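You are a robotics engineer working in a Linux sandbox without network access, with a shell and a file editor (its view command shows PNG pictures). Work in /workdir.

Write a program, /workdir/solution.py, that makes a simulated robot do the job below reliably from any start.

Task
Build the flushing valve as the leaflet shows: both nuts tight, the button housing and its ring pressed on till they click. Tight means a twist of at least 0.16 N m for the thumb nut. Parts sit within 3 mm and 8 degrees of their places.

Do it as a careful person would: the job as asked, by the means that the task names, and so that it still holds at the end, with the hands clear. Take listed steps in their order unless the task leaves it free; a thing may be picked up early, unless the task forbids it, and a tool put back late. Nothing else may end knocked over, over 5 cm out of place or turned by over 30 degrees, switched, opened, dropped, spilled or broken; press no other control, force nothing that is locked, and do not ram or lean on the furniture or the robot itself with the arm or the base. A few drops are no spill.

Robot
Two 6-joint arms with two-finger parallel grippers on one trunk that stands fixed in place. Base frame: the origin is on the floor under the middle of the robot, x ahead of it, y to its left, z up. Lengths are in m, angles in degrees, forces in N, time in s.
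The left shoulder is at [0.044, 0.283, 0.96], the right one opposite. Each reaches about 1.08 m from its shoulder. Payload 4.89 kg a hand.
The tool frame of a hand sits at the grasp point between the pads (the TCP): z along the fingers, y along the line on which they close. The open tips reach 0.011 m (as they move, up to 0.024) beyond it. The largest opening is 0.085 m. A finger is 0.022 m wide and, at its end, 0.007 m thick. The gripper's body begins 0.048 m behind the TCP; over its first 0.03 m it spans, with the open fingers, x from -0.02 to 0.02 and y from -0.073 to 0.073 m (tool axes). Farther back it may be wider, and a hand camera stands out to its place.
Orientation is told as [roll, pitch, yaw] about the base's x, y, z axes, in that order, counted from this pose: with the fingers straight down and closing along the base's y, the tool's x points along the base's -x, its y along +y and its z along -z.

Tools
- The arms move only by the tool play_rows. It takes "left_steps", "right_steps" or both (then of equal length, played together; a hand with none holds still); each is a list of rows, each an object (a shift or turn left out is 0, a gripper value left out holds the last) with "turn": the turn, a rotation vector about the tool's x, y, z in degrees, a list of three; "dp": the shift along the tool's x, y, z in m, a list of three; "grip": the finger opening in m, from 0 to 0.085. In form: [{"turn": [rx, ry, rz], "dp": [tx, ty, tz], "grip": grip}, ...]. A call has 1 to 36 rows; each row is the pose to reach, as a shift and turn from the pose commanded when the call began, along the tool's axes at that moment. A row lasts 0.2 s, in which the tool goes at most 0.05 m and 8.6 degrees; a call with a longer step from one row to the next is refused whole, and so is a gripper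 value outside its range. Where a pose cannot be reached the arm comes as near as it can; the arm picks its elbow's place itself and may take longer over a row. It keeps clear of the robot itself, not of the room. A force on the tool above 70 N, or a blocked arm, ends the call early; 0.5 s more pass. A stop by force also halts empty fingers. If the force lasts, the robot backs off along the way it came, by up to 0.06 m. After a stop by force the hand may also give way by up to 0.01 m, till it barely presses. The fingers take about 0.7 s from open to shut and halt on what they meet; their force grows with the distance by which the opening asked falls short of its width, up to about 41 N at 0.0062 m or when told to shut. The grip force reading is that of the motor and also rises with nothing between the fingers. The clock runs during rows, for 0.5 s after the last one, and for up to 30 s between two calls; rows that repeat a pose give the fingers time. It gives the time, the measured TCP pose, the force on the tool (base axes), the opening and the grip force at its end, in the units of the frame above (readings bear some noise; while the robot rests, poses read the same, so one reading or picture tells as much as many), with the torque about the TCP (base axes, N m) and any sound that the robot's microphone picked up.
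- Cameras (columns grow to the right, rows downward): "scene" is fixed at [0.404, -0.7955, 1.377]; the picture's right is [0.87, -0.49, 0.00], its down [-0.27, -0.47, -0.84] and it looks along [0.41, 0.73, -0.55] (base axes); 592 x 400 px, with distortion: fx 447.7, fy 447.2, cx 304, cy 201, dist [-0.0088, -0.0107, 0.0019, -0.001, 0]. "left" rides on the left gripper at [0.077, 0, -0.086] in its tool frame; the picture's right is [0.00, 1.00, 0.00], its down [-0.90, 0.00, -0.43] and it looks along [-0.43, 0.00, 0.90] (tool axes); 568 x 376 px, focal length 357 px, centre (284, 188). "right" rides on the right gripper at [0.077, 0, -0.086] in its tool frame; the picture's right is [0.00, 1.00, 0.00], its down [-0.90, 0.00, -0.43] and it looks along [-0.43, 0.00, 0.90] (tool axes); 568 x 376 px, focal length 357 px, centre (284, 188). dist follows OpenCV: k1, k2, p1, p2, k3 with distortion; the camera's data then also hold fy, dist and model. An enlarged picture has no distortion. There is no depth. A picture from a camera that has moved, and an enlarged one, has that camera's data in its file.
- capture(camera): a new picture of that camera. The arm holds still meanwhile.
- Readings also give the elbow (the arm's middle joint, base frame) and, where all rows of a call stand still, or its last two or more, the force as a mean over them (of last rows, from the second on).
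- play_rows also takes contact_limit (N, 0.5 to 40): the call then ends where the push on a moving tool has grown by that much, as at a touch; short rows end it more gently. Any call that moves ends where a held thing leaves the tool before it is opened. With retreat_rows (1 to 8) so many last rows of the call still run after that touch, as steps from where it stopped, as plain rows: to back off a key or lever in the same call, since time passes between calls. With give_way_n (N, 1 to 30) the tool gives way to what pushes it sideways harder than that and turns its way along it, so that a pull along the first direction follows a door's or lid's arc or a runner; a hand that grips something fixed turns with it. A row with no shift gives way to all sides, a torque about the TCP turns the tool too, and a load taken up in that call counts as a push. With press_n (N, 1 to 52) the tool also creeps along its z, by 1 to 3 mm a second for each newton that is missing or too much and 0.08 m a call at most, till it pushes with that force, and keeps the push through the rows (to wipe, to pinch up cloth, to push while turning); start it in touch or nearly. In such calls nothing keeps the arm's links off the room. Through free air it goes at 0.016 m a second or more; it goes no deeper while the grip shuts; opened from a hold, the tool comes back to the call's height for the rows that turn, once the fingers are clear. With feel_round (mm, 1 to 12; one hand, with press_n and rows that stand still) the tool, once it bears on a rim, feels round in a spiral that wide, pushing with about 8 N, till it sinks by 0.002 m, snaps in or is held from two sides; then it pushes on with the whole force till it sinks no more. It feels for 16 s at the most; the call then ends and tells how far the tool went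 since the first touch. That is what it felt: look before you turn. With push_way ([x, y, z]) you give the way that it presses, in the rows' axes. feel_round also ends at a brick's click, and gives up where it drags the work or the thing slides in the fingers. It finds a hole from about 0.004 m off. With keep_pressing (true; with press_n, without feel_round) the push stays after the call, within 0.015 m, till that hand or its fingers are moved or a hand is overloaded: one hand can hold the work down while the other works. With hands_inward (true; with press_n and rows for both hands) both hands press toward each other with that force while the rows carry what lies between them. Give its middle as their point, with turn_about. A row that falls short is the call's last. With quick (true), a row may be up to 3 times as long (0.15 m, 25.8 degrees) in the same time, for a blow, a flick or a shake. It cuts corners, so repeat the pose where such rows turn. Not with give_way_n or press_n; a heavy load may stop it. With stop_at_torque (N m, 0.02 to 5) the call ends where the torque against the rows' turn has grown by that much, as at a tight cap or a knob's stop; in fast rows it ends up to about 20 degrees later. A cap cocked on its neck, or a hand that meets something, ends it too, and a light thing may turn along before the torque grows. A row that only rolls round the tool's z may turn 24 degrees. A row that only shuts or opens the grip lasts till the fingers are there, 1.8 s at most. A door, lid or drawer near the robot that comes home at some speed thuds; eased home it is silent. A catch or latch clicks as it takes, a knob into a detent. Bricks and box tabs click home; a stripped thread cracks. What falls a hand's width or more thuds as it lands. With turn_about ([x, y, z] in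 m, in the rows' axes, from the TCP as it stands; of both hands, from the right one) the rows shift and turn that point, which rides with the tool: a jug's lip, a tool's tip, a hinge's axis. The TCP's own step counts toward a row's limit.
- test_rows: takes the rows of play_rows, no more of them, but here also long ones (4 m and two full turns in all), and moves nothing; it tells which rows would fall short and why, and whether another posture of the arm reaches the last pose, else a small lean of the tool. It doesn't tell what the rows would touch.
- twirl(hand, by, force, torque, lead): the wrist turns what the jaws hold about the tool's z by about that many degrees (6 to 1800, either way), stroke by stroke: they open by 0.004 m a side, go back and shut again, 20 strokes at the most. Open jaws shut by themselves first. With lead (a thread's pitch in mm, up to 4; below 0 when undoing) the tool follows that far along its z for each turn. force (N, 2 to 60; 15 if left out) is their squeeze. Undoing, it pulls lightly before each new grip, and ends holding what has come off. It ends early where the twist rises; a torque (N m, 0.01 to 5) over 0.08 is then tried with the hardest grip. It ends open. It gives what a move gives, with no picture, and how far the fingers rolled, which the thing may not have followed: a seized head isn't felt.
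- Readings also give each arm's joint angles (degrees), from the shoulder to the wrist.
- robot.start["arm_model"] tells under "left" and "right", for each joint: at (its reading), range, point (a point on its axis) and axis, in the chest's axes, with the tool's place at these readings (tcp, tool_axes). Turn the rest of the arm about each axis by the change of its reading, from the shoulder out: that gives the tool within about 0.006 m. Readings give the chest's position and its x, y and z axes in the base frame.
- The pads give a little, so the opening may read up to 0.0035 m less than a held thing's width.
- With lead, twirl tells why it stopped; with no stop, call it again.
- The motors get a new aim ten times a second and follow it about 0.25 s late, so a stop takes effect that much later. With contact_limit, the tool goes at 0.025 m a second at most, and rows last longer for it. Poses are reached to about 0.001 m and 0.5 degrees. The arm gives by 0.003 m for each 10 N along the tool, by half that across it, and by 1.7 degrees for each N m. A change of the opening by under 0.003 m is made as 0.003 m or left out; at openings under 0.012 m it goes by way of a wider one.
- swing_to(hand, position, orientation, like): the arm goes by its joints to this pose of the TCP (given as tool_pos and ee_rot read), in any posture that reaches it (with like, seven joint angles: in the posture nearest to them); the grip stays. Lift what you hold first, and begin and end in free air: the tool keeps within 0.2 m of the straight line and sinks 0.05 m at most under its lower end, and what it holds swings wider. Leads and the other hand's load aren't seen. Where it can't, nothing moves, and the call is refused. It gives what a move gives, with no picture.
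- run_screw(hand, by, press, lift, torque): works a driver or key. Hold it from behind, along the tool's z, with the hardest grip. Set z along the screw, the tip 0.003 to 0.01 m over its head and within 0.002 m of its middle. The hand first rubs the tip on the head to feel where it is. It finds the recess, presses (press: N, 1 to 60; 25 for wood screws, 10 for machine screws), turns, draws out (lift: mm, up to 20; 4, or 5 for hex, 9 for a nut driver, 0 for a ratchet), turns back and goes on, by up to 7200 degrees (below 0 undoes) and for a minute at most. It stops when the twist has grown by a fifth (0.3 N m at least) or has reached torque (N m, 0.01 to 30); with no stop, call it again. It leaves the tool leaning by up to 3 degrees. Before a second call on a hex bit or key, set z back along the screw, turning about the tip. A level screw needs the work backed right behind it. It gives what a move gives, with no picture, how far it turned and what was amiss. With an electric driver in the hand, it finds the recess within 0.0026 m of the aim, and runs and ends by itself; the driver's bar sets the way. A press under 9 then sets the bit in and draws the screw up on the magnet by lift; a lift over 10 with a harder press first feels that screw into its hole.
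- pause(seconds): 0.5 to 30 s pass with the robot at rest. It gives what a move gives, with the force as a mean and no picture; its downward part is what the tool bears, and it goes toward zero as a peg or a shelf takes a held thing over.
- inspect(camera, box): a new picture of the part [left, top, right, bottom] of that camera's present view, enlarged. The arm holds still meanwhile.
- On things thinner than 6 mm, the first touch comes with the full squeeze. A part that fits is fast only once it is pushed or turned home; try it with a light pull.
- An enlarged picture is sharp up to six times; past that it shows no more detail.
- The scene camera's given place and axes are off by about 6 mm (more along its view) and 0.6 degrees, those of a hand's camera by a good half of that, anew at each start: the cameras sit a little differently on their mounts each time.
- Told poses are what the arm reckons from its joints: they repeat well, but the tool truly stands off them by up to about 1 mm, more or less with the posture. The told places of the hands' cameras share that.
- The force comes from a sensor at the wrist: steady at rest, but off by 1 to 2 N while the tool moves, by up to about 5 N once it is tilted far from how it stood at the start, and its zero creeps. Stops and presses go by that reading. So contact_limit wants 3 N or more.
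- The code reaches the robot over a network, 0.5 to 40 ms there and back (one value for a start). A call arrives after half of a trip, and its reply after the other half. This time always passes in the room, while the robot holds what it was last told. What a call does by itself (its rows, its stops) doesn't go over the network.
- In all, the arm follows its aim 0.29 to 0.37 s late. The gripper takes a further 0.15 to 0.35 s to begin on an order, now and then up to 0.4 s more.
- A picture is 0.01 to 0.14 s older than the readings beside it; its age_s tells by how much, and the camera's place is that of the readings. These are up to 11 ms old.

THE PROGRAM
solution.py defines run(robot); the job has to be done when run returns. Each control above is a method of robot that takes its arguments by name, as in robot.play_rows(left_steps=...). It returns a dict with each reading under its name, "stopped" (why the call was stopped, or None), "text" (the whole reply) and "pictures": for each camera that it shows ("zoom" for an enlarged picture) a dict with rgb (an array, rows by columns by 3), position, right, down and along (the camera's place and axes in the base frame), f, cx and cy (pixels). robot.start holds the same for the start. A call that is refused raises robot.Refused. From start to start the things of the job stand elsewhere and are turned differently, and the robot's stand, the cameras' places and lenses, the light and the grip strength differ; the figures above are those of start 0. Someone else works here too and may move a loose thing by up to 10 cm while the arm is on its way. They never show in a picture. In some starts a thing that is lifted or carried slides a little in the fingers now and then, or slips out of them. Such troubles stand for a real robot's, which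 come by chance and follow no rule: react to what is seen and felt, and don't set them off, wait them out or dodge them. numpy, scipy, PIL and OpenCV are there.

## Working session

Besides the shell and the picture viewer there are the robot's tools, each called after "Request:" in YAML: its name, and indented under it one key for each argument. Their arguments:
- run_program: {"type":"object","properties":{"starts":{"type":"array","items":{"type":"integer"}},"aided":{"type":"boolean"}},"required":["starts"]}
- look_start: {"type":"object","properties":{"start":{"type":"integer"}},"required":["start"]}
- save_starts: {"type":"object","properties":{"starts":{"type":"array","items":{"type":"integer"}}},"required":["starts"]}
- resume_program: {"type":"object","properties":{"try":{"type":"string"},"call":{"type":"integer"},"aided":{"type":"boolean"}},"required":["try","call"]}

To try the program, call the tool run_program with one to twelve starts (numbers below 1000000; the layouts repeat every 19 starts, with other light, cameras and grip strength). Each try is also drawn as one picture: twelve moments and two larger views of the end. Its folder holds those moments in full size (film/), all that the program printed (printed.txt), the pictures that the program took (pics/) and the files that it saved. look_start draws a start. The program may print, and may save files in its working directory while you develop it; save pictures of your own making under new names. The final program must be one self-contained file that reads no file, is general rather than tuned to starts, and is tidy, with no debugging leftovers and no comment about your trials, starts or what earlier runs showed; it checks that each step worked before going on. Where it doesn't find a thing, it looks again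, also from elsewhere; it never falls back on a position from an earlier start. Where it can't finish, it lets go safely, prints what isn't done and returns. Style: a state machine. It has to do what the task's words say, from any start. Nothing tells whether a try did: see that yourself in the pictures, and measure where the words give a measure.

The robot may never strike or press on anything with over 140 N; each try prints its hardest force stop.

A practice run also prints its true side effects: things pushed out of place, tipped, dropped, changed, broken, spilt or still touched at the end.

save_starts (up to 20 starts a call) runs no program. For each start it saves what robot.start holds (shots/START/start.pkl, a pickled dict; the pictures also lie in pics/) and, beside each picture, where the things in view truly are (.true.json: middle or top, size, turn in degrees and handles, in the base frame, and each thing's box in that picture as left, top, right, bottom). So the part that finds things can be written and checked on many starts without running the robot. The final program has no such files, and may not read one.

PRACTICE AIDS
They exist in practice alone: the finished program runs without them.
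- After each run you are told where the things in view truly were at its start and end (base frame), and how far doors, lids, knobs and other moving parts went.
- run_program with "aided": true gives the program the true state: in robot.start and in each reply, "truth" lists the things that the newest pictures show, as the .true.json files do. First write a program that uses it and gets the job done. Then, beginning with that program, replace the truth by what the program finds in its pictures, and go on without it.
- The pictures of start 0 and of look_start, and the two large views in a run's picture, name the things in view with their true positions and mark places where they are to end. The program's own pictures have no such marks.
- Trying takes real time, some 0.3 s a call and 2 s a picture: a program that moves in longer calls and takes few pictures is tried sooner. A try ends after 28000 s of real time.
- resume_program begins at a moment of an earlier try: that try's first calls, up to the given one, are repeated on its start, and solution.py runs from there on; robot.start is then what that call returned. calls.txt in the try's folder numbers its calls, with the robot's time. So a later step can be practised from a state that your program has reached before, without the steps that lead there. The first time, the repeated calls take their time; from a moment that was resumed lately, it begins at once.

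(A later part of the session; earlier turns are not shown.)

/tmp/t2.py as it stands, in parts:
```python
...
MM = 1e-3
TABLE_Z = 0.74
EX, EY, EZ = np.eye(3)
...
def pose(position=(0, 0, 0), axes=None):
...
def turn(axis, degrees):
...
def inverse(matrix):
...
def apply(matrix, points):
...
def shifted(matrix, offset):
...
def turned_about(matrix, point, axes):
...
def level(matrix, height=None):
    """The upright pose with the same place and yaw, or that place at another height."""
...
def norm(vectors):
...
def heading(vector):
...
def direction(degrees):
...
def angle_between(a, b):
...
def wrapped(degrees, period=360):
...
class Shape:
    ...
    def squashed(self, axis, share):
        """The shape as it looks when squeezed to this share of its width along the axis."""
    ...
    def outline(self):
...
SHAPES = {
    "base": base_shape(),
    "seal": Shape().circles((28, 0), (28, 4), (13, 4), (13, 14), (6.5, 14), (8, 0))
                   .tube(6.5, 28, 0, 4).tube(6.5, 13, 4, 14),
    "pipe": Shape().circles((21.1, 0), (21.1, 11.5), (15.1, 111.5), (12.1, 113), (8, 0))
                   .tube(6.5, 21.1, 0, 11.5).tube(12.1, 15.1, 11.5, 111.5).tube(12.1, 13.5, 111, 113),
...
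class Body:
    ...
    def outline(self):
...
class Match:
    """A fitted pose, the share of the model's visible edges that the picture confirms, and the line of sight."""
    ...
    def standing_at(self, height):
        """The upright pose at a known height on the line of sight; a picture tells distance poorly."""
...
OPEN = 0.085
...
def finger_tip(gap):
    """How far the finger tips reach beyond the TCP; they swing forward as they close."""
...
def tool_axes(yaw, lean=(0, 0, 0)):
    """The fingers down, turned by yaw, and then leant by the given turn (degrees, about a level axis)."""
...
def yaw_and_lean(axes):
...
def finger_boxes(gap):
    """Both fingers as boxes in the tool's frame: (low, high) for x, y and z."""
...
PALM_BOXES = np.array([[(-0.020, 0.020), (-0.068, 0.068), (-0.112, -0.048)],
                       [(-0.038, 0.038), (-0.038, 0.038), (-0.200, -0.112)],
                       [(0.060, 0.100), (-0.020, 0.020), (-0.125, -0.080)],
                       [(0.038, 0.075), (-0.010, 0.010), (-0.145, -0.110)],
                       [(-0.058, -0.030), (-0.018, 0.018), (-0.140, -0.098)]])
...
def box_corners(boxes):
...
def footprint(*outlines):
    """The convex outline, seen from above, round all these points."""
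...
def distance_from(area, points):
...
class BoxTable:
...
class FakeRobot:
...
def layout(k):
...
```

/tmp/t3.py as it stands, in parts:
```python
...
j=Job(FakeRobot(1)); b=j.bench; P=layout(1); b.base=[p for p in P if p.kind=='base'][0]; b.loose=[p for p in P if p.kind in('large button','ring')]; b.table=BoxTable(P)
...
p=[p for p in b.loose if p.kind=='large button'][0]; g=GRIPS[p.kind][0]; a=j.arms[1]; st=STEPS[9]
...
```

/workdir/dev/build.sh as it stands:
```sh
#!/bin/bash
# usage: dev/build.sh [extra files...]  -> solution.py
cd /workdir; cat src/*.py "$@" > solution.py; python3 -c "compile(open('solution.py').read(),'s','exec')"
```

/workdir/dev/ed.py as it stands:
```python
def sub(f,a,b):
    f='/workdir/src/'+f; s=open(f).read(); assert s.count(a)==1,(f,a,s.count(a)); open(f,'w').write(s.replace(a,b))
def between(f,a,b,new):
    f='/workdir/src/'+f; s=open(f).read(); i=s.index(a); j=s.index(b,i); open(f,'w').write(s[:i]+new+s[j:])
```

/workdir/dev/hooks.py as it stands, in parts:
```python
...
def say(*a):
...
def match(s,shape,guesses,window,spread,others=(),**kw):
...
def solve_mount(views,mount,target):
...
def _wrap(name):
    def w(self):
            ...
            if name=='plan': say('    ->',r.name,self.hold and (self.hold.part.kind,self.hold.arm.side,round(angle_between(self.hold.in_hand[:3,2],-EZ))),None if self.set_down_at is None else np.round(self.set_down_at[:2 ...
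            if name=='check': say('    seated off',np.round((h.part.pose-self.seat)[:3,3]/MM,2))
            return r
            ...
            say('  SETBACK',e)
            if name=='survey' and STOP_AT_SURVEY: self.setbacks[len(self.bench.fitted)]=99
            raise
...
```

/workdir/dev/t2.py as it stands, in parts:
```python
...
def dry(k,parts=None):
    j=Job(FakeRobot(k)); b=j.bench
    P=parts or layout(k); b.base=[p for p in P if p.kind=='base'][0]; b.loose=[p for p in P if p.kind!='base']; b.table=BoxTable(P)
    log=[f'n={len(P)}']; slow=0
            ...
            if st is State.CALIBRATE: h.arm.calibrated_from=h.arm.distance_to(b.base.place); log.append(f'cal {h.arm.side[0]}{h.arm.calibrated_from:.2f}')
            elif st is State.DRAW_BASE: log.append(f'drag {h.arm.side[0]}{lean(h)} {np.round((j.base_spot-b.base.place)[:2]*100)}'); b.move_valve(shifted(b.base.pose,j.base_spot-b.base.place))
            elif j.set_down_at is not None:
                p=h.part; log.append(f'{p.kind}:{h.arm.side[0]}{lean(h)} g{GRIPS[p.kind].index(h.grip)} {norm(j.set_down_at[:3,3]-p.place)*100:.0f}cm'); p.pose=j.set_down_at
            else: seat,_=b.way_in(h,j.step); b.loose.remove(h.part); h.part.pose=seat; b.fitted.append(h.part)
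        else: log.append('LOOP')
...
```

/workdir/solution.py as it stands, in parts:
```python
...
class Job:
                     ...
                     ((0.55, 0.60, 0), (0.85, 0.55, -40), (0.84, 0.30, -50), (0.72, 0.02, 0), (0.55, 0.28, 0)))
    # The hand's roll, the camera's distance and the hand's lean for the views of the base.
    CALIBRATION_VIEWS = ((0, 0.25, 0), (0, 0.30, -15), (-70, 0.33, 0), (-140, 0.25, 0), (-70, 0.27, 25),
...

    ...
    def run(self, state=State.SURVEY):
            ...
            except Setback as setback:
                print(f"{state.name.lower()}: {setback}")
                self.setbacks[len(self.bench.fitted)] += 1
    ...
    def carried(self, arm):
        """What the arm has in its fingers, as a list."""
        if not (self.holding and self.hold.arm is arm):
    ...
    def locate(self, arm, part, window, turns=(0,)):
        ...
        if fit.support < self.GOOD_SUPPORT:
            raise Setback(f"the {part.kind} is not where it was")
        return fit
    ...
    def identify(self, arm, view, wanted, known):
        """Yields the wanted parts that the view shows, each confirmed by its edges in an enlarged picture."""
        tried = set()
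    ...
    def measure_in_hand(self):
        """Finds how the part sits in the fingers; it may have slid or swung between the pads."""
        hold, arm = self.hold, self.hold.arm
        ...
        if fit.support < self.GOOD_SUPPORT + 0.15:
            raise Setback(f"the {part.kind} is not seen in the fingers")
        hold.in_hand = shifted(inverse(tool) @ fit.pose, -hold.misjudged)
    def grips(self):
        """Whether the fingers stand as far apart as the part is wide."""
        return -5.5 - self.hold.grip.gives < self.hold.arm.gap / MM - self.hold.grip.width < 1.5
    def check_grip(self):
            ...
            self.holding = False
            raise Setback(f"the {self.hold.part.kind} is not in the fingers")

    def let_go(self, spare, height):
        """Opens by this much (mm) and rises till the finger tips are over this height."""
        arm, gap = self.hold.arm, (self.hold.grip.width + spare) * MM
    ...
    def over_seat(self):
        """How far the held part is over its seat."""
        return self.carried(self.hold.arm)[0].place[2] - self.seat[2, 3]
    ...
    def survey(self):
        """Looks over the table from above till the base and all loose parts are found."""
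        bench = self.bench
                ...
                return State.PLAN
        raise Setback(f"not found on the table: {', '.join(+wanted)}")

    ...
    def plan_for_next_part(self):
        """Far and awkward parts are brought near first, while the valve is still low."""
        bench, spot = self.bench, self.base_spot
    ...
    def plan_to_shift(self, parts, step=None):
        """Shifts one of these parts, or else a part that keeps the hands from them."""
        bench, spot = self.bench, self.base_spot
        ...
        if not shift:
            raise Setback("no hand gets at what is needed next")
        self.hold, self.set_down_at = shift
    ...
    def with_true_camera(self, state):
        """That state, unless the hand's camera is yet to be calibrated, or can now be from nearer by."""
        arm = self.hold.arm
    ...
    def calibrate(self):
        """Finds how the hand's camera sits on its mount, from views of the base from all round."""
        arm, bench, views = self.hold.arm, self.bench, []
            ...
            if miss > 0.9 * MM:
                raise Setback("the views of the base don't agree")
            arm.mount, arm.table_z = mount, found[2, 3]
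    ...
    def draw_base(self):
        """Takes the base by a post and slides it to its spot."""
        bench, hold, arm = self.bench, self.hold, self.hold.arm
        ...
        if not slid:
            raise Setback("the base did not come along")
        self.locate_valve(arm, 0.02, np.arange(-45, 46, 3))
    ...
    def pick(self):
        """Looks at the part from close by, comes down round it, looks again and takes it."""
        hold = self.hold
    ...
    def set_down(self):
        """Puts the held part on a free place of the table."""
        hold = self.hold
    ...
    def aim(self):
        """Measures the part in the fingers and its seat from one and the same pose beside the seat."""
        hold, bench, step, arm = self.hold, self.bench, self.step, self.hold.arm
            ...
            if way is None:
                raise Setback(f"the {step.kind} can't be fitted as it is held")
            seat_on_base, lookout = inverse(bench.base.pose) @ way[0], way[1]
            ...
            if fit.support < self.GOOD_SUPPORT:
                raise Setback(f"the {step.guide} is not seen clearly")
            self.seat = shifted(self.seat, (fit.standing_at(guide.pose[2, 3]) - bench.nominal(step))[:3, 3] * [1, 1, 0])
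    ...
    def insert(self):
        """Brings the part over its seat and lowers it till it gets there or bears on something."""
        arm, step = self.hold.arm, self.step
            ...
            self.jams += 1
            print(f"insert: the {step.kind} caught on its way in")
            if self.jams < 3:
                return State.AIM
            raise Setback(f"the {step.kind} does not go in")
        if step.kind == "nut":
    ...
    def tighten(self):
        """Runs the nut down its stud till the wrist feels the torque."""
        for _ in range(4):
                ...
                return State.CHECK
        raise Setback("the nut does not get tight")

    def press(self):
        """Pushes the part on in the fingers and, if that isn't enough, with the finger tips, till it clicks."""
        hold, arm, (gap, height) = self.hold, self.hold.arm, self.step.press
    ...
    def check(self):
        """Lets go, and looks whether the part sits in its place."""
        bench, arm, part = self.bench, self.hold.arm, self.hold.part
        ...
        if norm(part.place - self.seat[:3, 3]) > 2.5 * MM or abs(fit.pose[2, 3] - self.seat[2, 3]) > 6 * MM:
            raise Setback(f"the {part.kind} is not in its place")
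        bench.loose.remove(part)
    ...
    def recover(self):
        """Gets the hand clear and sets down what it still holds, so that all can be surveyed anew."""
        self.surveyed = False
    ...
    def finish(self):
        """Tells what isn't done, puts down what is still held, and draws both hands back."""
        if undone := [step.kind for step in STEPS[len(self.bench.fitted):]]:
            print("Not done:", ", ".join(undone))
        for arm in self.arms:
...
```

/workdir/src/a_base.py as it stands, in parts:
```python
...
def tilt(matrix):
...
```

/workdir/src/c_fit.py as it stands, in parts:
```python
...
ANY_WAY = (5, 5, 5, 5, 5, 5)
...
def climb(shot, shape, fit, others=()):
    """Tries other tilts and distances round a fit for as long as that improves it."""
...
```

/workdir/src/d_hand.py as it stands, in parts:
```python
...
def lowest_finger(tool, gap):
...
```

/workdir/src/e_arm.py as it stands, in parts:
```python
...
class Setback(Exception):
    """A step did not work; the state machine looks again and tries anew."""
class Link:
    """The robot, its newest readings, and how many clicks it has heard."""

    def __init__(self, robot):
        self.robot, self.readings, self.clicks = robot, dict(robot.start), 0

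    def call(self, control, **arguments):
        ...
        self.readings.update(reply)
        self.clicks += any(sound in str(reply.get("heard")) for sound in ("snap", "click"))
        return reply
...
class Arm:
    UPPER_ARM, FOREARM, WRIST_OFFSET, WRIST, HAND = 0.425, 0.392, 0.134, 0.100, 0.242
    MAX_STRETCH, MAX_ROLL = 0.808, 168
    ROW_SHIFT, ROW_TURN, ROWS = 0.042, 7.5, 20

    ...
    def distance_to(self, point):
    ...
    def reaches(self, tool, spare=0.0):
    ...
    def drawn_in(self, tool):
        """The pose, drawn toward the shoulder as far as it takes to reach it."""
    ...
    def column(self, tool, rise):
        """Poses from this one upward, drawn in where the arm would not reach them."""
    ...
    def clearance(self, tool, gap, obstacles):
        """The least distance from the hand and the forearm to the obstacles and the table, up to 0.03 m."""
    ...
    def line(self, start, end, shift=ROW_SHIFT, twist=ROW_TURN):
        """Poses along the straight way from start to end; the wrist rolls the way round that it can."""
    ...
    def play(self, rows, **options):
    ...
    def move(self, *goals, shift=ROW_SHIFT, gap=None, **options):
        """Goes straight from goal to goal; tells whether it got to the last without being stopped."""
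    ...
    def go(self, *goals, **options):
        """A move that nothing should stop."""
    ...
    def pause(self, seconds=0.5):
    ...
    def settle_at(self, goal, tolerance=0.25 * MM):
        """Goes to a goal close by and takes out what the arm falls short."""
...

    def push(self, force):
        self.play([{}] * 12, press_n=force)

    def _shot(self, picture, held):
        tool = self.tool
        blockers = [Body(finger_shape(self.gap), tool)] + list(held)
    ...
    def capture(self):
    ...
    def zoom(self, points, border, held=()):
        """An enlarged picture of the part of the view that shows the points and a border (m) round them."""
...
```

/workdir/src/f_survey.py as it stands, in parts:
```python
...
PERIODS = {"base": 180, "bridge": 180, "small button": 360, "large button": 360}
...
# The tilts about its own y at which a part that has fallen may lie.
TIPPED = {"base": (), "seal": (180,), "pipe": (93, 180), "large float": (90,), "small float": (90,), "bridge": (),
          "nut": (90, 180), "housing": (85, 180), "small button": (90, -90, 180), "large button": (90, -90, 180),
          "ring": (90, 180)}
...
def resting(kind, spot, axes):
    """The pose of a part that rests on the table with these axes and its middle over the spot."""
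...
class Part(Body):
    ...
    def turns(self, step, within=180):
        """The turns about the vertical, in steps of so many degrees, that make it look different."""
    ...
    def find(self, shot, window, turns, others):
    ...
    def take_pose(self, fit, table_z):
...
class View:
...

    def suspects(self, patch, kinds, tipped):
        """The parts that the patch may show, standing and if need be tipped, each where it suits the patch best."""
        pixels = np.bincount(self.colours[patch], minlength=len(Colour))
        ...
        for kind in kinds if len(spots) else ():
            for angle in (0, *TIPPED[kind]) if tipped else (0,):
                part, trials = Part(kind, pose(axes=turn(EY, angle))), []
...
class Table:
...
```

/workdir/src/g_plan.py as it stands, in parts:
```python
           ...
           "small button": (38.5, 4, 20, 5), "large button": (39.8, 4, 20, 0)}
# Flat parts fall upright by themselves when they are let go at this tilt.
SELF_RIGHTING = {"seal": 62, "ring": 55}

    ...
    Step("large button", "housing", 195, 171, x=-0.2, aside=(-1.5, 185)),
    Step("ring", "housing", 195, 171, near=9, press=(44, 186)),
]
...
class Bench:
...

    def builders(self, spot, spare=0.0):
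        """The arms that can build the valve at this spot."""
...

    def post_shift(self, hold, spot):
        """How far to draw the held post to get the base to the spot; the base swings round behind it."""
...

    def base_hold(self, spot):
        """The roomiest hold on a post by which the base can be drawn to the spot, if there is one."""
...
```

```bash
cd /workdir && cp src/h_job.py /tmp/h_job_old.py && cat > /tmp/e.py <<'EOF'
from ed import *
sub('e_arm.py','''    """The robot, its newest readings, and how many clicks it has heard."""

    def __init__(self, robot):
        self.robot, self.readings, self.clicks = robot, dict(robot.start), 0''','''    """The robot, its newest readings, and whether a click has been heard."""

    def __init__(self, robot):
        self.robot, self.readings, self.clicked = robot, dict(robot.start), False''')
sub('e_arm.py','self.clicks += any(','self.clicked |= any(')
sub('e_arm.py','''    def push(self, force):
        self.play([{}] * 12, press_n=force)
''','''    def push(self, force):
        """Pushes along the fingers, and then takes back what the arm has given."""
        self.play([{}] * 12, press_n=force)
        self.play([{"dp": [0, 0, -share * force * self.GIVE]} for share in (0.5, 1)])
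''')
sub('e_arm.py','''    MAX_STRETCH, MAX_ROLL = 0.808, 168
''','''    MAX_STRETCH, MAX_ROLL, GIVE = 0.808, 168, 0.3 * MM
''')
sub('f_survey.py','''TIPPED = {"base": (), "seal": (180,), "pipe": (93, 180), "large float": (90,), "small float": (90,), "bridge": (),
''','''TIPPED = {"seal": (180,), "pipe": (93, 180), "large float": (90,), "small float": (90,), "bridge": (),
''')
sub('f_survey.py','''    def suspects(self, patch, kinds, tipped):
        """The parts that the patch may show, standing and if need be tipped, each where it suits the patch best."""''',
'''    def suspects(self, patch, kinds, fallen):
        """The parts that the patch may show, each where it suits the patch best; the fallen kinds may be tipped."""''')
sub('f_survey.py','for angle in (0, *TIPPED[kind]) if tipped else (0,):','for angle in (0, *TIPPED[kind]) if kind in fallen else (0,):')
between('g_plan.py','    def post_shift(','    def base_hold(','''    def drawn(self, hold, shift):
        """The base's pose once its held post has been drawn by this shift; it swings round behind the post."""
        post = apply(self.base.pose, hold.grip.x * MM * EX)
        before = np.radians(wrapped(heading(post - self.base.place) - heading(shift)))
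        after = 2 * np.arctan(np.tan(before / 2) * np.exp(-norm(shift) / self.SWING_LENGTH))
        return shifted(turned_about(self.base.pose, post, turn(EZ, np.degrees(after - before))), shift)

    def post_shift(self, hold, spot):
        """How far to draw the held post to get the base to the spot."""
        shift = np.zeros(3)
        for _ in range(4):
            shift = shift + (spot - self.drawn(hold, shift)[:3, 3]) * [1, 1, 0]
        return shift

''')
sub('g_plan.py','''    def builders(self, spot''','''    def sits(self, part, step, over=2.5):
        """Whether the part stands in line with this step's seat, and at most so many mm over it."""
        off = inverse(self.base.pose @ step.seat) @ part.pose
        return (norm(off[:2, 3]) < 2.5 * MM and -4 * MM < off[2, 3] < over * MM and tilt(off) < 6
                and abs(wrapped(heading(off[:3, 0]), PERIODS.get(part.kind, 1))) < 6)

    def builders(self, spot''')
EOF
PYTHONPATH=dev python3 /tmp/e.py && cat > src/h_job.py <<'EOF'


# ---------------------------------------------------------------- the state machine

class State(Enum):
    PLAN = auto()
    SURVEY = auto()
    CALIBRATE = auto()
    DRAW_BASE = auto()
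    PICK = auto()
    SET_DOWN = auto()
    AIM = auto()
    INSERT = auto()
    TIGHTEN = auto()
    PRESS = auto()
    CHECK = auto()
    RECOVER = auto()
    FINISH = auto()


class Job:
    # The effort that one step of the leaflet may take: a plan counts 1, a setback 3.
    PATIENCE = 45
    GOOD_SUPPORT = 0.5
    SURVEY_HEIGHT = 1.10
    # Where the left hand looks from (x, y, yaw), in two rounds; the right hand mirrors it.
    SURVEY_ROUNDS = (((0.62, 0.45, 0), (0.80, 0.45, 0), (0.80, 0.14, 0), (0.62, 0.14, 0)),
                     ((0.55, 0.60, 0), (0.85, 0.55, -40), (0.84, 0.30, -50), (0.72, 0.02, 0), (0.55, 0.28, 0)))
    # The hand's roll, the camera's distance and the hand's lean for the views of the base.
    CALIBRATION_VIEWS = ((0, 0.25, 0), (0, 0.30, -15), (-70, 0.33, 0), (-140, 0.25, 0), (-70, 0.27, 25),
                         (0, 0.33, 0), (70, 0.27, 25), (140, 0.32, 0), (70, 0.25, 0))
    NUT_TORQUE, NUT_PITCH = 0.22, 1.25

    def __init__(self, robot):
        self.link = Link(robot)
        self.arms = [Arm(self.link, side) for side in ("left", "right")]
        self.bench = Bench(self.arms)
        self.effort, self.jams, self.vain_surveys = 0, 0, 0
        self.surveyed, self.fallen, self.base_spot = False, set(), None
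        self.hold, self.holding, self.nut_is_tight = None, False, False
        self.set_down_at, self.seat_on_base = None, None

    @property
    def step(self):
        return STEPS[len(self.bench.fitted)]

    @property
    def seat(self):
        return self.bench.base.pose @ self.seat_on_base

    @property
    def fastening(self):
        """The state that is yet to fasten the step's part, if any."""
        if self.step.kind == "nut" and not self.nut_is_tight:
            return State.TIGHTEN
        return State.PRESS if self.step.press and not self.link.clicked else None

    def run(self, state=State.PLAN):
        while state:
            try:
                state = getattr(self, state.name.lower())()
            except Setback as setback:
                print(f"{state.name.lower()}: {setback}")
                self.effort += 3
                hopeless = self.effort > self.PATIENCE + 9
                state = None if state is State.FINISH else State.FINISH if hopeless else State.RECOVER

    # ---- moving

    def carried(self, arm):
        """What the arm has in its fingers, as a list."""
        if not (self.holding and self.hold.arm is arm):
            return []
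        self.hold.part.pose = arm.tool @ self.hold.in_hand
        return [self.hold.part]

    def clear_height(self, arm, tool, gap):
        """The least height, from the tool's own upward, at which the hand and its load pass over all that is near."""
        carried = self.carried(arm)
        hanging = np.vstack([box_corners(np.vstack([finger_boxes(gap), PALM_BOXES]))]
                            + [apply(self.hold.in_hand, part.shape.outline) for part in carried])
        tops = [part.top for part in self.bench.parts(but=carried)
                if norm((part.outline - tool[:3, 3])[:, :2]).min() < (0.11 if carried else 0.2)]
        rise = max(0, max(tops + [arm.table_z + 0.025]) + 0.016 - apply(tool, hanging)[:, 2].min())
        obstacles = self.bench.obstacles(but=carried)
        while rise < 0.2 and arm.clearance(arm.drawn_in(shifted(tool, rise * EZ)), gap, obstacles) < 0.008:
            rise += 0.02
        return tool[2, 3] + rise

    def travel(self, arm, goal, gap=None):
        """Rises, crosses over all that stands near the way, comes down to the goal and comes to rest."""
        for other in self.arms:
            if other is not arm and goal is not arm.rest and norm((other.tool - other.rest)[:3, 3]) > 0.02:
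                self.travel(other, other.rest)
        start = arm.tool
        way = [start, *arm.line(start, goal, 0.08, 14.5)]
        heights = ndimage.maximum_filter1d([self.clear_height(arm, tool, min(arm.gap, gap or OPEN)) for tool in way], 3)
        heights = np.minimum(np.maximum.accumulate(heights), np.maximum.accumulate(heights[::-1])[::-1])
        up, down = arm.column(start, heights[0] - start[2, 3])[1:], arm.column(goal, heights[-1] - goal[2, 3])[::-1]
        across = [arm.drawn_in(shifted(tool, (height - tool[2, 3]) * EZ)) for tool, height in zip(way, heights)][1:-1]
        if gap is not None and heights[0] > start[2, 3] + 0.005:
            arm.go(*up)
            up = []
        arm.go(*up, *across, *down, shift=0.03 if self.carried(arm) else arm.ROW_SHIFT, gap=gap)
        arm.pause()

    def grips(self):
        """Whether the fingers stand as far apart as the part is wide."""
        return -5.5 - self.hold.grip.gives < self.hold.arm.gap / MM - self.hold.grip.width < 1.5

    def check_grip(self):
        if not self.grips():
            self.holding = False
            raise Setback(f"the {self.hold.part.kind} is not in the fingers")

    def let_go(self, spare, height):
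        """Opens by this much (mm) and rises till the finger tips are over this height."""
        arm, gap = self.hold.arm, (self.hold.grip.width + spare) * MM
        self.carried(arm)
        arm.grip(gap)
        self.holding = False
        arm.go(*arm.column(arm.tool, max(0.003, height - lowest_finger(arm.tool, gap)))[1:], shift=0.02)

    def over_seat(self):
        """How far the held part is over its seat."""
        return self.carried(self.hold.arm)[0].place[2] - self.seat[2, 3]

    # ---- looking

    def locate(self, arm, part, window, turns=(0,)):
        """Fits a part in an enlarged picture, within the window (m) round where it is thought to be."""
        carried = self.carried(arm)
        fit = part.find(arm.zoom(part.outline, window, carried), window, turns, self.bench.parts(but=[part, *carried]))
        if fit.support < self.GOOD_SUPPORT:
            raise Setback(f"the {part.kind} is not where it was")
        return fit

    def locate_valve(self, arm, window, within=6):
        base = self.bench.base
        self.bench.move_valve(self.locate(arm, base, window, base.turns(2, within)).standing_at(arm.table_z))

    def look_at_valve(self, aside=0):
        """Finds the valve again from over it, with the best calibrated hand; gives that arm."""
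        place = self.bench.base.place
        arm = min(self.arms, key=lambda arm: (arm.calibrated_from, arm.distance_to(place)))
        self.travel(arm, arm.drawn_in(pose(place + 0.24 * EZ, tool_axes(heading(place - arm.shoulder) + aside))), OPEN)
        self.locate_valve(arm, 0.02)
        return arm

    def identify(self, arm, view, wanted, fallen, known):
        """Yields the wanted parts that the view shows, each confirmed by its edges in an enlarged picture."""
        tried = set()
        while patches := [patch for patch in view.patches() if patch.tobytes() not in tried]:
            for patch in patches:
                tried.add(patch.tobytes())
                if not (suspects := list(view.suspects(patch, +wanted, fallen))):
                    continue
                shot = arm.zoom(np.vstack([part.outline for part in suspects]), 0.02)
                fits = {part: part.find(shot, 0.02, part.turns(5), known) for part in suspects}
                for part in sorted(suspects, key=lambda part: -fits[part].support)[:4]:
                    if part.kind in fallen:
                        fits[part] = climb(shot, part.shape, fits[part], known)
                part = max(suspects, key=lambda part: fits[part].support)
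                if part.kind in fallen and fits[part].support > self.GOOD_SUPPORT + 0.2:
                    part.take_pose(fits[part], arm.table_z)
                    yield part
                elif part.kind not in fallen and fits[part].support > self.GOOD_SUPPORT + 0.1:
                    part.pose = fits[part].standing_at(arm.table_z)
                    yield part

    def find_on_valve(self, aside):
        """Yields the step's part if it is found on its way to its seat."""
        arm, step, valve = self.look_at_valve(aside), self.step, self.bench.valve
        guesses = [shifted(self.bench.base.pose @ step.seat, z * MM * EZ) for z in np.arange(0, step.entry - step.z + 2, 3)]
        shape = SHAPES[step.kind]
        shot = arm.zoom(np.vstack([apply(guess, shape.outline) for guess in guesses]), 0.012)
        fit = climb(shot, shape, match(shot, shape, guesses, 0.012, ANY_WAY, valve, tries=10), valve)
        if fit.support > self.GOOD_SUPPORT + 0.25:
            yield Part(step.kind, fit.pose)

    def measure_in_hand(self):
        """Finds how the part sits in the fingers; it may have slid or swung between the pads."""
        hold, arm = self.hold, self.hold.arm
        part, tool = self.carried(arm)[0], arm.tool
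        spread = (2, 0.7, 3, 0.7, 5, 3 if part.kind in PERIODS else 0.1)
        shot = arm.zoom(np.vstack([part.outline, part.outline - 0.015 * EZ]), 0.006)
        shape = part.shape
        if hold.grip.gives:
            shape = shape.squashed(hold.in_hand[1, :3], min(1, arm.gap / MM / hold.grip.width))
        pinched_at = apply(tool, EZ * (finger_tip(arm.gap) - 0.005))
        seen, fit = tool @ shifted(hold.in_hand, hold.misjudged), Match(tool)
        for angle, slide in product((0, 8, -8, 16, -16, 25, -25), np.arange(0, max(MM, hold.depth(part.pose)), 0.004)):
            guess = shifted(turned_about(seen, pinched_at, turn(tool[:3, 1], angle)), -slide * EZ)
            fit = max(fit, match(shot, shape, [guess], 0.008, spread, frame=tool[:3, :3], tries=1), key=lambda fit: fit.support)
            if fit.support > 0.85:
                break
        if fit.support < self.GOOD_SUPPORT + 0.15:
            raise Setback(f"the {part.kind} is not seen in the fingers")
        hold.in_hand = shifted(inverse(tool) @ fit.pose, -hold.misjudged)

    # ---- the states

    def plan(self):
        """Chooses what to do next: survey, clear the way for the base, draw it near, shift a part, or fit one."""
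        bench = self.bench
        self.effort += 1
        if len(bench.fitted) == len(STEPS) or self.effort > self.PATIENCE:
            return State.FINISH
        if not self.surveyed:
            return State.SURVEY
        if self.base_spot is None:
            self.base_spot = bench.base.place if bench.fitted and bench.builders(bench.base.place) else bench.base_spot()
        base_is_there = norm((self.base_spot - bench.base.place)[:2]) < 0.015 and bench.builders(bench.base.place)
        if base_is_there:
            self.base_spot = bench.base.place
        self.set_down_at, self.jams = None, 0
        return self.plan_for_next_part() if base_is_there else self.plan_for_base()

    def plan_for_base(self):
        bench = self.bench
        if blocking := bench.in_the_way(self.base_spot):
            return self.plan_to_shift(blocking)
        self.hold = bench.base_hold(self.base_spot)
        return self.with_true_camera(State.DRAW_BASE) if self.hold else self.plan_to_shift(bench.neighbours(bench.base))

    def plan_for_next_part(self):
        """Far and awkward parts are brought near first, while the valve is still low."""
        bench, spot, step = self.bench, self.base_spot, self.step
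        parts = [part for part in bench.loose if part.kind == step.kind]
        parts = [part for part in parts if bench.sits(part, step, step.near)] or parts
        if self.is_fitted(parts[0]):
            return self.count_as_fitted(parts[0])
        awkward = (part for part in bench.loose
                   if not bench.fitted and part not in parts and not bench.hold_to_fit(part, part.pose, spot))
        if shift := first(bench.hold_to_shift(part, spot) for part in awkward):
            self.hold, self.set_down_at = shift
            return self.with_true_camera(State.PICK)
        self.hold = first(bench.hold_to_fit(part, part.pose, spot, step) for part in parts)
        return self.with_true_camera(State.PICK) if self.hold else self.plan_to_shift(parts, step)

    def plan_to_shift(self, parts, step=None):
        """Shifts one of these parts, or else a part that keeps the hands from them."""
        bench, spot = self.bench, self.base_spot
        shift = (first(bench.hold_to_shift(part, spot, step) for part in parts)
                 or first(bench.hold_to_shift(other, spot) for part in parts for other in bench.neighbours(part)))
        if not shift:
            raise Setback("no hand gets at what is needed next")
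        self.hold, self.set_down_at = shift
        return self.with_true_camera(State.PICK)

    def with_true_camera(self, state):
        """That state, unless the hand's camera is yet to be calibrated, or can now be from nearer by."""
        arm = self.hold.arm
        can_do_better = arm.calibrated_from > Bench.BUILD_RADIUS >= arm.distance_to(self.bench.base.place)
        return State.CALIBRATE if arm.calibrated_from == np.inf or can_do_better else state

    def is_fitted(self, part):
        return not self.fastening and self.bench.sits(part, self.step, self.step.near if self.step.press else 2.5)

    def count_as_fitted(self, part):
        part.pose = level(part.pose, self.bench.base.place[2] + self.step.z * MM)
        self.bench.loose.remove(part)
        self.bench.fitted.append(part)
        self.effort, self.hold, self.nut_is_tight, self.link.clicked = 0, None, False, False
        return State.PLAN

    def survey(self):
        """Looks over the table from above till the base and all loose parts are found."""
        bench = self.bench
        wanted = Counter(["base"] + [step.kind for step in STEPS[len(bench.fitted):]])
        found, views = [], []

        def note(part):
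            wanted[part.kind] -= 1
            for new in bench.set_base(part) if part.kind == "base" else [part]:
                found.append(new)
                views and views[-1].blot_out(new)

        if bench.base:
            with suppress(Setback):
                self.look_at_valve()
                note(bench.base)
        elsewhere = 0.05 * direction(137 * self.vain_surveys) * (self.vain_surveys > 0)
        for stations, fallen in zip(self.SURVEY_ROUNDS, (self.fallen, set(TIPPED) if self.fallen else ())):
            for arm, (x, y, yaw) in product(self.arms, stations):
                station = pose(elsewhere + (x, arm.sign * y, self.SURVEY_HEIGHT), tool_axes(arm.sign * yaw))
                self.travel(arm, arm.drawn_in(station), OPEN)
                views.append(View(arm.capture()))
                for part in found:
                    views[-1].blot_out(part)
                for part in self.identify(arm, views[-1], wanted, fallen, found):
                    note(part)
            if wanted[self.step.kind] and self.step.kind in self.fallen and not wanted["base"]:
                for part in self.find_on_valve(1500 * elsewhere[1] + 40 * (stations is self.SURVEY_ROUNDS[1])):
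                    note(part)
            if not +wanted:
                bench.loose = [part for part in found if part not in bench.valve]
                bench.table, self.base_spot, self.surveyed = Table(views, found), None, True
                return State.PLAN
        self.vain_surveys += 1
        self.effort += 6
        raise Setback(f"not found on the table: {', '.join(+wanted)}")

    def calibrate(self):
        """Finds how the hand's camera sits on its mount, from views of the base from all round."""
        arm, bench, views = self.hold.arm, self.bench, []
        middle, ahead = apply(bench.base.pose, 0.07 * EZ), heading(bench.base.place - arm.shoulder)
        distance_to_base, obstacles = arm.distance_to(bench.base.place), bench.obstacles()
        for roll, distance, lean in self.CALIBRATION_VIEWS:
            axes = tool_axes(ahead + roll) @ turn(EY, lean) @ arm.mount[:3, :3]
            tool = pose(middle - distance * axes[:, 2], axes) @ inverse(arm.mount)
            tools = [turned_about(tool, middle, turn(direction(ahead - 90), tip)) for tip in range(0, 51, 10)]
            tools = [shifted(tool, max(0, bench.valve_top + 0.035 - tool[2, 3]) * EZ) for tool in tools]
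            for tool in [tool for tool in tools if arm.reaches(tool, 0.004) and arm.clearance(tool, OPEN, obstacles) > 0.015][:1]:
                self.travel(arm, tool, OPEN)
                fit = self.locate(arm, bench.base, 0.015, (0, 2, -2))
                views.append((arm.tool, inverse(arm.tool @ arm.mount) @ fit.pose))
                bench.move_valve(level(fit.pose))
        if len(views) >= 4:
            mount, found, miss = solve_mount(views, arm.mount, level(bench.base.pose, arm.table_z))
            if miss > 0.9 * MM:
                raise Setback("the views of the base don't agree")
            arm.mount, arm.table_z = mount, found[2, 3]
            bench.move_valve(level(found))
        arm.calibrated_from = distance_to_base
        return State.PLAN

    def draw_base(self):
        """Takes the base by a post and slides it to its spot."""
        bench, hold, arm = self.bench, self.hold, self.hold.arm
        self.travel(arm, shifted(backed_off(hold.tool_for(bench.base.pose)), 0.03 * EZ), OPEN)
        self.locate_valve(arm, 0.02)
        grasp = hold.tool_for(bench.base.pose)
        arm.go(backed_off(grasp), gap=hold.grip.opening)
        arm.go(grasp, contact_limit=4)
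        arm.grip(0)
        gripped, start = self.grips(), arm.tool
        slid = gripped and arm.move(shifted(start, bench.post_shift(hold, self.base_spot)), contact_limit=25)
        bench.move_valve(bench.drawn(hold, (arm.tool - start)[:3, 3] * [1, 1, 0]))
        arm.grip(hold.grip.opening)
        arm.go(backed_off(arm.tool), shift=0.02)
        arm.go(shifted(arm.tool, 0.03 * EZ), gap=OPEN)
        arm.pause()
        if not slid:
            raise Setback("the base did not come along")
        self.locate_valve(arm, 0.03, within=50)
        return State.PLAN

    def pick(self):
        """Looks at the part from close by, comes down round it, looks again and takes it."""
        hold, step = self.hold, self.step
        arm, part = hold.arm, hold.part

        def over_part(height):
            return shifted(hold.tool_for(part.pose), (hold.depth(part.pose) + height) * EZ)

        self.travel(arm, arm.drawn_in(over_part(0.035)), hold.grip.opening)
        part.take_pose(self.locate(arm, part, 0.02, part.turns(4, 8)), arm.table_z)
        arm.go(over_part(0.006))
        arm.go(hold.tool_for(part.pose), contact_limit=5)
        fit = self.locate(arm, part, 0.005)
        part.take_pose(fit, arm.table_z)
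        arm.settle_at(hold.tool_for(part.pose))
        hold.in_hand = inverse(arm.tool) @ part.pose
        hold.misjudged = (fit.pose[:3, 3] - part.place) @ arm.tool[:3, :3] * (not part.lies)
        in_place = part.kind == step.kind and self.bench.sits(part, step, step.near)
        arm.grip(0)
        self.holding = True
        self.check_grip()
        if in_place and (step.kind == "nut" or step.press):
            self.seat_on_base, self.nut_is_tight = step.seat, False
            return self.fastening
        self.holding = arm.move(arm.drawn_in(shifted(arm.tool, 0.015 * EZ)), shift=0.005, contact_limit=8)
        if not self.holding:
            raise Setback(f"the {part.kind} did not come up")
        self.check_grip()
        return State.AIM if self.set_down_at is None else State.SET_DOWN

    def set_down(self):
        """Puts the held part on a free place of the table."""
        hold, part, arm = self.hold, self.hold.part, self.hold.arm
        place = shifted(self.set_down_at, (arm.table_z - TABLE_Z) * EZ)
        self.travel(arm, arm.drawn_in(shifted(hold.tool_for(place), 0.04 * EZ)))
        for _ in range(2):
            self.check_grip()
            with suppress(Setback):
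                self.measure_in_hand()
            if self.carried(arm)[0].foot > arm.table_z + 0.005:
                there = hold.tool_for(place)
                arm.move(shifted(there, 0.012 * EZ), shifted(there, -0.003 * EZ), shift=0.003, contact_limit=4)
            if self.carried(arm)[0].foot < arm.table_z + 0.005:
                break
        else:
            raise Setback(f"the {part.kind} met something over the table")
        self.let_go(hold.grip.spare, part.top + 0.03)
        arm.pause()
        if tilt(place) > 1:
            self.surveyed = False
        else:
            part.pose = level(part.pose, arm.table_z)
            part.pose = self.locate(arm, part, 0.01, part.turns(4, 8)).standing_at(arm.table_z)
        return State.PLAN

    def aim(self):
        """Measures the part in the fingers and its seat from one and the same pose beside the seat."""
        hold, bench, step, arm = self.hold, self.bench, self.step, self.hold.arm
        for _ in range(3):
            way = bench.way_in(hold, step)
            if way is None:
                raise Setback(f"the {step.kind} can't be fitted as it is held")
            self.seat_on_base = inverse(bench.base.pose) @ way[0]
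            self.travel(arm, way[1])
            self.check_grip()
            self.measure_in_hand()
            self.locate_valve(arm, 0.012)
            if tilt(self.carried(arm)[0].pose) < 2:
                break
        guide = bench.guide(step)
        if guide is not bench.base:
            shot = arm.zoom(guide.outline[guide.outline[:, 2] > guide.outline[:, 2].max() - 0.02], 0.006, self.carried(arm))
            fit = match(shot, guide.shape, [guide.pose], 0.002, (1, 1, 1, 0.05, 0.05, 0.1),
                        [part for part in bench.fitted if part is not guide])
            if fit.support < self.GOOD_SUPPORT:
                raise Setback(f"the {step.guide} is not seen clearly")
            off = (fit.standing_at(guide.pose[2, 3]) - bench.nominal(step))[:3, 3] * [1, 1, 0]
            self.seat_on_base = shifted(self.seat_on_base, off @ bench.base.pose[:3, :3])
        return State.INSERT

    def insert(self):
        """Brings the part over its seat and lowers it till it gets there or bears on something."""
        arm, grip, step = self.hold.arm, self.hold.grip, self.step
        seated = self.hold.tool_for(self.seat)
        aside, in_line_at = step.aside or (0, step.entry)

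        def at(height, x=0.0):
            return shifted(seated, self.bench.base.pose[:3, :3] @ [x, 0, height - step.z] * MM)

        arm.go(at(step.z + (arm.tool - seated)[2, 3] / MM, aside), shift=0.015)
        if arm.move(at(step.entry + 3, aside), contact_limit=5):
            arm.settle_at(at(step.entry + 3, aside))
            way = [at(in_line_at, aside), at(in_line_at)] if step.aside else []
            arm.move(*way, at(step.entry - 4 if grip.gives else step.z + (step.drop or -2)), shift=0.003, contact_limit=5)
        self.check_grip()
        if grip.gives and self.over_seat() < (step.entry - step.z - 1.5) * MM:
            # Squeezed, a soft part binds on its guide; it slides down once the grip is eased.
            arm.grip((grip.width - 2) * MM)
            arm.move(at(step.z), shift=0.004, contact_limit=5)
            return State.CHECK
        if self.over_seat() < step.near * MM:
            return self.fastening or State.CHECK
        self.jams += 1
        if self.jams == 3:
            raise Setback(f"the {step.kind} does not go in")
        print(f"insert: the {step.kind} caught on its way in")
        return State.AIM

    def tighten(self):
        """Runs the nut down its stud till the wrist feels the torque."""
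        for _ in range(4):
            reply = self.link.call("twirl", hand=self.hold.arm.side, by=1800, force=15, torque=self.NUT_TORQUE, lead=self.NUT_PITCH)
            self.holding, self.nut_is_tight = False, "torque" in (reply["stopped"] or "")
            if self.nut_is_tight:
                return State.CHECK
        raise Setback("the nut does not get tight")

    def press(self):
        """Pushes the part on in the fingers and, if that isn't enough, with the finger tips, till it clicks."""
        arm, (gap, height) = self.hold.arm, self.step.press
        arm.push(20)
        if self.link.clicked:
            return State.CHECK
        height = arm.table_z + height * MM
        self.let_go(8, height + 0.024)
        arm.grip(gap * MM)
        tips_on_part = pose(np.append(self.seat[:2, 3], height + finger_tip(gap * MM)), tool_axes(yaw_and_lean(arm.tool[:3, :3])[0]))
        arm.settle_at(shifted(tips_on_part, (arm.tool - tips_on_part)[2, 3] * EZ))
        arm.move(tips_on_part, shift=0.004, contact_limit=5)
        for force in (50, 52):
            if not self.link.clicked:
                arm.push(force)
        if gap:
            arm.grip((gap + 8) * MM)
        arm.go(shifted(tips_on_part, 0.03 * EZ), shift=0.01)
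        if not self.link.clicked:
            raise Setback(f"the {self.step.kind} did not click")
        return State.CHECK

    def check(self):
        """Lets go, and looks whether the part sits in its place."""
        arm, part = self.hold.arm, self.hold.part
        self.let_go(8, max(self.bench.valve_top, Part(part.kind, self.seat).top) + 0.025)
        part.pose = level(self.seat)
        arm.go(shifted(arm.tool, 0.005 * EZ), gap=OPEN)
        arm.pause()
        self.locate_valve(arm, 0.012)
        part.pose = level(self.seat)
        part.pose = self.locate(arm, part, 0.003).pose
        if not self.is_fitted(part):
            raise Setback(f"the {part.kind} is not in its place")
        return self.count_as_fitted(part)

    def recover(self):
        """Gets the hand clear and sets down what it still holds, so that all can be surveyed anew."""
        self.surveyed = False
        if not (hold := self.hold):
            return State.PLAN
        arm, part = hold.arm, hold.part
        self.fallen |= {part.kind} & set(TIPPED)
        self.holding = self.holding and self.grips()
        if self.carried(arm):
            axes = np.eye(3) if self.set_down_at is None else self.set_down_at[:3, :3]
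            self.set_down_at = self.bench.free_place(hold, axes, self.base_spot)
            if self.set_down_at is None:
                raise Setback(f"there is no free place for the {part.kind}")
            return State.SET_DOWN
        self.bench.loose = [other for other in self.bench.loose if other is not part]
        if arm.tool[2, 3] < self.SURVEY_HEIGHT - 0.06:
            arm.grip(max(arm.gap, hold.grip.opening) if arm.gap > 5 * MM else arm.gap)
            arm.go(*arm.column(arm.tool, self.SURVEY_HEIGHT - 0.05 - arm.tool[2, 3])[1:], shift=0.02)
        self.hold = None
        return State.PLAN

    def finish(self):
        """Tells what isn't done, puts down what is still held, and draws both hands back."""
        if undone := [step.kind for step in STEPS[len(self.bench.fitted):]]:
            print("Not done:", ", ".join(undone))
        for arm in self.arms:
            for part in self.carried(arm):
                arm.move(shifted(arm.tool, (arm.table_z - part.foot) * EZ), shift=0.005, contact_limit=4)
                self.let_go(self.hold.grip.spare, self.bench.valve_top + 0.03)
        for arm in self.arms:
            self.travel(arm, arm.rest)
        return None


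def run(robot):
    Job(robot).run()
EOF
cat > /tmp/e.py <<'EOF'
from ed import *
sub('g_plan.py','press=(44, 186)','press=(45, 186)')
s=open('/workdir/dev/t2.py').read()
s=s.replace("b.table=BoxTable(P)","b.table=BoxTable(P); j.surveyed=True")
s=s.replace("b.move_valve(shifted(b.base.pose,j.base_spot-b.base.place))","b.move_valve(b.drawn(h,b.post_shift(h,j.base_spot)))")
s=s.replace("g{GRIPS[p.kind].index(h.grip)}","g{GRIPS[p.kind].index(h.grip) if h.grip in GRIPS[p.kind] else 'P'} t{tilt(p.pose):.0f}>{tilt(j.set_down_at):.0f}")
s=s.replace("p.pose=j.set_down_at","p.pose=j.set_down_at if not 1<tilt(j.set_down_at)<75 else level(j.set_down_at,TABLE_Z)")
s=s.replace("b.loose.remove(h.part); h.part.pose=seat; b.fitted.append(h.part)","h.part.pose=seat; j.count_as_fitted(h.part)")
open('/workdir/dev/t2.py','w').write(s)
s=open('/workdir/dev/hooks.py').read()
s=s.replace("self.setbacks[len(self.bench.fitted)]=99","self.effort=99")
s=s.replace("if name=='check': say('    seated off',np.round((h.part.pose-self.seat)[:3,3]/MM,2))","if name=='check': say('    seated off',np.round((inverse(self.bench.base.pose@STEPS[len(self.bench.fitted)-1].seat)@h.part.pose)[:3,3]/MM,2))\n            if name=='survey': say('    found',[(p.kind,np.round(p.place/MM),round(tilt(p.pose))) for p in self.bench.loose if p.kind in self.fallen or tilt(p.pose)>0.1])")
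open('/workdir/dev/hooks.py','w').write(s)
EOF
PYTHONPATH=dev python3 /tmp/e.py && time dev/dry.sh | sed 's/ t0>0//g; s/ g0//g' | cut -c1-330
```

```text
0 n=12; cal l0.86; pipe:l0 17cm; large float:l0 26cm; drag l45 [-15. -15.]; cal l0.78; cal r0.83 1.9s
1 n=12; cal r0.80; small float:r15 7cm; large button:r15 25cm; cal l0.95; seal:l0 20cm 0.7s
2 n=12; cal l1.00; pipe:l0 8cm; large button:l0 15cm; cal r0.97; drag r60 [-16.   4.]; cal r0.83; cal l0.83 1.8s
3 n=12; cal l0.93; pipe:l15 16cm; large float:l0 17cm; cal r0.82; bridge:r15 27cm; small button:r15 6cm; housing:r15 17cm 0.4s
4 n=12; cal l1.04; drag l60 [-8. -7.]; seal:l0 14cm; cal r0.83 1.8s
5 n=12; cal r0.86; drag r60 [-2. -2.]; cal r0.84; large float:r15 7cm 1.7s
6 n=12; cal r0.84; pipe:r0 14cm; small button:r0 12cm; drag r60 [-9.  3.]; cal l0.84; large button:l30 15cm 2.8s
7 n=12; cal l0.97; small float:l0 22cm; cal r0.91; nut:r0 7cm; drag r60 [-13.   5.]; cal l0.84; pipe:l15 5cm; cal r0.82 2.2s
8 n=12; cal l0.91; small button:l0 11cm; cal r0.94; nut:r0 4cm; drag l60 [-11.  -2.]; cal l0.82; pipe:l15 4cm; cal r0.84; bridge:r15 20cm 2.5s
9 n=12; cal l1.00; pipe:l45 33cm; cal r0.84 0.4s
10 n=12; cal l0.85; pipe:l30 22cm; small float:l0 14cm; cal r0.71; seal:r45 29cm 1.2s
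11 n=12; cal l0.89; small button:l0 17cm; drag l60 [-12.   1.]; cal l0.78; cal r0.83 2.6s
12 n=12; cal r0.79; bridge:r30 g1 11cm; small button:r30 16cm; cal l0.76; seal:l15 9cm 0.4s
13 n=12; cal r0.81; drag r60 [-7.  1.]; bridge:r15 5cm; cal l0.83; nut:l30 14cm; nut:r45 18cm 3.1s
14 n=12; cal l0.92; drag l60 [-14.   1.]; cal r0.83; small button:r15 5cm; cal l0.79 2.4s
15 n=12; cal l0.84; pipe:l30 14cm; bridge:l45 g1 30cm; cal r0.96; housing:r0 6cm 0.5s
16 n=12; cal r0.89; drag r60 [-4. -6.]; cal l1.01; pipe:l0 15cm; cal r0.83; bridge:r0 g2 6cm 1.8s
17 n=12; cal l1.05; seal:l0 10cm; pipe:l15 17cm; cal r0.92; drag r60 [-15.  16.]; cal l0.84; nut:l15 9cm; cal r0.84 1.5s
18 n=12; cal r0.93; drag r60 [-8. -7.]; cal l0.94; large float:l0 18cm; cal r0.83 1.9s
real	0m56.348s
user	1m37.558s
sys	0m1.295s
```

```bash
cd /workdir && PYTHONPATH=dev python3 - <<'EOF'
from ed import *
sub('h_job.py','''step.seat, False
            return self.fastening
''','''step.seat, False
            return self.fastening or State.CHECK
''')
EOF
cat > dev/t8.py <<'EOF'
# tipped parts: plan from a state in which the step's part lies near the valve
def prepared(k,upto):
    j=Job(FakeRobot(k)); b=j.bench
    P=layout(k); b.base=[p for p in P if p.kind=='base'][0]; b.loose=[p for p in P if p.kind!='base']; b.table=BoxTable(P); j.surveyed=True
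    for a in j.arms: a.calibrated_from=0.5
    while True:
        st=j.plan(); h=j.hold
        if st is State.DRAW_BASE: b.move_valve(b.drawn(h,b.post_shift(h,j.base_spot)))
        elif j.set_down_at is not None: h.part.pose=j.set_down_at
        else:
            yield j
            seat,_=b.way_in(h,j.step); h.part.pose=seat; j.count_as_fitted(h.part)
            if len(b.fitted)==len(STEPS): return
import copy
def trial(j0,angle,rng):
    j=copy.copy(j0); b=j.bench=copy.copy(j0.bench); b.loose=[Part(p.kind,p.pose) for p in b.loose]; b.fitted=list(b.fitted)
    part=b.loose[j0.bench.loose.index(j0.hold.part)]
    for _ in range(200):
        part.pose=resting(part.kind,b.base.place+rng.uniform(0.08,0.2)*direction(rng.uniform(0,360)),turn(EZ,rng.uniform(0,360))@turn(EY,angle))
        if all(distance_from(footprint(o.outline),part.outline)>0.004 and distance_from(footprint(part.outline),o.outline)>0.004 for o in b.parts(but=[part])) and b.table.lo[0]<part.middle[0]<b.table.hi[0]-0.03: break
    log=[]; t0=time.time()
    lean=lambda h,w:int(round(angle_between(h.tool_for(w)[:3,2],-EZ)*np.sign(h.tool_for(w)[2,0])))
    try:
        for _ in range(6):
            st=j.plan(); h=j.hold
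            if j.set_down_at is None: log.append('OK'); break
            p=h.part; w=j.set_down_at
            log.append(f'{"" if p is part else p.kind}{h.arm.side[0]}({lean(h,p.pose)}>{lean(h,w)}) t{tilt(w):.0f}'); p.pose=w if not 1<tilt(w)<75 else level(w,TABLE_Z)
    except Setback as e: log.append('FAIL')
    return ' '.join(log)+f' {time.time()-t0:.0f}s'
if __name__=='__main__':
    for k in eval(sys.argv[1]):
        rng=np.random.default_rng(k)
        for j in prepared(k,0):
            for angle in TIPPED[j.step.kind]: print(f'{j.step.kind} {angle}: [{k}]',trial(j,angle,rng),flush=True)
EOF
(cat src/*.py dev/truth.py; sed '/^if __name__/,$d' dev/t2.py; cat dev/t8.py) > /tmp/t8.py; time (timeout 500 python3 /tmp/t8.py '[1,3]' > /tmp/o1 2>&1 & timeout 500 python3 /tmp/t8.py '[5,9]' > /tmp/o2 2>&1; wait); cat /tmp/o1 /tmp/o2 | sort | awk -F: '{if($1!=p){printf "\n%s:",$1;p=$1}; printf "%s |",$2}' | cut -c1-260
```

```text
housing 180: [1] r(-35>55) t90 r(-38>55) t0 OK 0s | [5] r(-35>55) t90 r(-38>55) t0 OK 0s | [9] FAIL 2s |
housing 85: [1] l(19>8) t90 r(-25>65) t0 OK 1s | [5] r(-35>53) t0 OK 0s | [9] r(-35>53) t0 OK 0s |
large button -90: [1] r(10>10) t90 r(-25>65) t0 OK 0s | [5] l(-35>55) t0 OK 0s | [9] FAIL 1s |
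large button 180: [1] r(-35>55) t90 r(-25>65) t0 OK 0s | [5] r(-35>55) t90 r(-35>55) t0 OK 0s | [9] r(-35>55) t90 r(-35>55) t0 OK 0s |
large button 90: [1] r(-25>65) t0 OK 0s | [5] FAIL 0s | [9] r(10>10) t90 l(-35>55) t0 OK 1s |
large float 90: [1] r(18>10) t90 r(-38>55) t0 OK 1s | [5] r(25>20) t90 r(-38>55) t0 OK 1s | [9] r(25>20) t90 r(-29>65) t0 OK 1s |
nut 180: [1] OK 0s | [1] r(-35>55) t90 r(-38>55) t0 OK 1s | [5] OK 0s | [5] r(-35>55) t90 r(-35>55) t0 OK 1s | [9] FAIL 6s | [9] OK 0s |
nut 90: [1] OK 0s | [1] r(-35>55) t0 OK 0s | [5] OK 0s | [5] r(-38>55) t0 OK 0s | [9] OK 0s | [9] l(18>10) t90 l(-38>55) t0 OK 0s |
pipe 180: [1] r(-55>35) t90 r(-38>55) t0 OK 1s | [5] r(-35>55) t90 r(-38>55) t0 OK 0s | [9] r(10>10) t180 r(10>10) t180 r(10>10) t180 r(10>10) t180 r(10>10) t180 r(10>10) t180 9s |
pipe 93: [1] l(-39>57) t0 OK 0s | [5] r(-39>57) t0 OK 0s | [9] r(-39>57) t0 OK 0s |
ring 180: [5] FAIL 3s | [9] FAIL 2s |
ring 90: [1] l(-38>55) t0 OK 1s | [5] r(-38>55) t0 OK 0s | [9] r(-38>55) t0 OK 0s |
seal 180: [1] r(10>10) t180 r(10>10) t180 r(10>10) t180 r(10>10) t180 r(10>10) t180 r(10>10) t180 15s | [5] r(10>10) t180 r(10>10) t180 r(10>10) t180 r(10>10) t180 r(10>10) t180 r(10>10) t180 18s | [9] r(10>10) t180 r(10>10) t180 r(10>10) t180 r(10>10) t180 r(
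small button -90: [1] l(-35>55) t0 OK 0s | [5] r(10>10) t90 r(-35>55) t0 OK 1s | [9] r(-35>55) t0 OK 0s |
small button 180: [1] FAIL 1s | [5] r(-35>55) t90 r(-35>55) t0 OK 0s | [9] r(-35>55) t90 r(-35>55) t0 OK 1s |
small button 90: [1] r(-35>55) t0 OK 0s | [5] r(-25>65) t0 OK 0s | [9] l(-35>55) t0 OK 0s |
small float 90: [1] r(-35>55) t0 OK 0s | [5] r(18>10) t90 r(-29>65) t0 OK 1s | [9] r(-38>55) t0 OK 0s |
real	8m20.012s
user	11m42.904s
sys	0m13.902s
```

```bash
cd /workdir && PYTHONPATH=dev python3 - <<'EOF'
from ed import *
sub('g_plan.py','''# Flat parts fall upright by themselves when they are let go at this tilt.
SELF_RIGHTING = {"seal": 62, "ring": 55}''','''# The seal can't stand on its edge; it falls upright by itself when it is let go at this tilt.
SELF_RIGHTING = {"seal": 72}''')
EOF
dev/build.sh dev/truth.py dev/hooks.py
```

```text
(no output)
```

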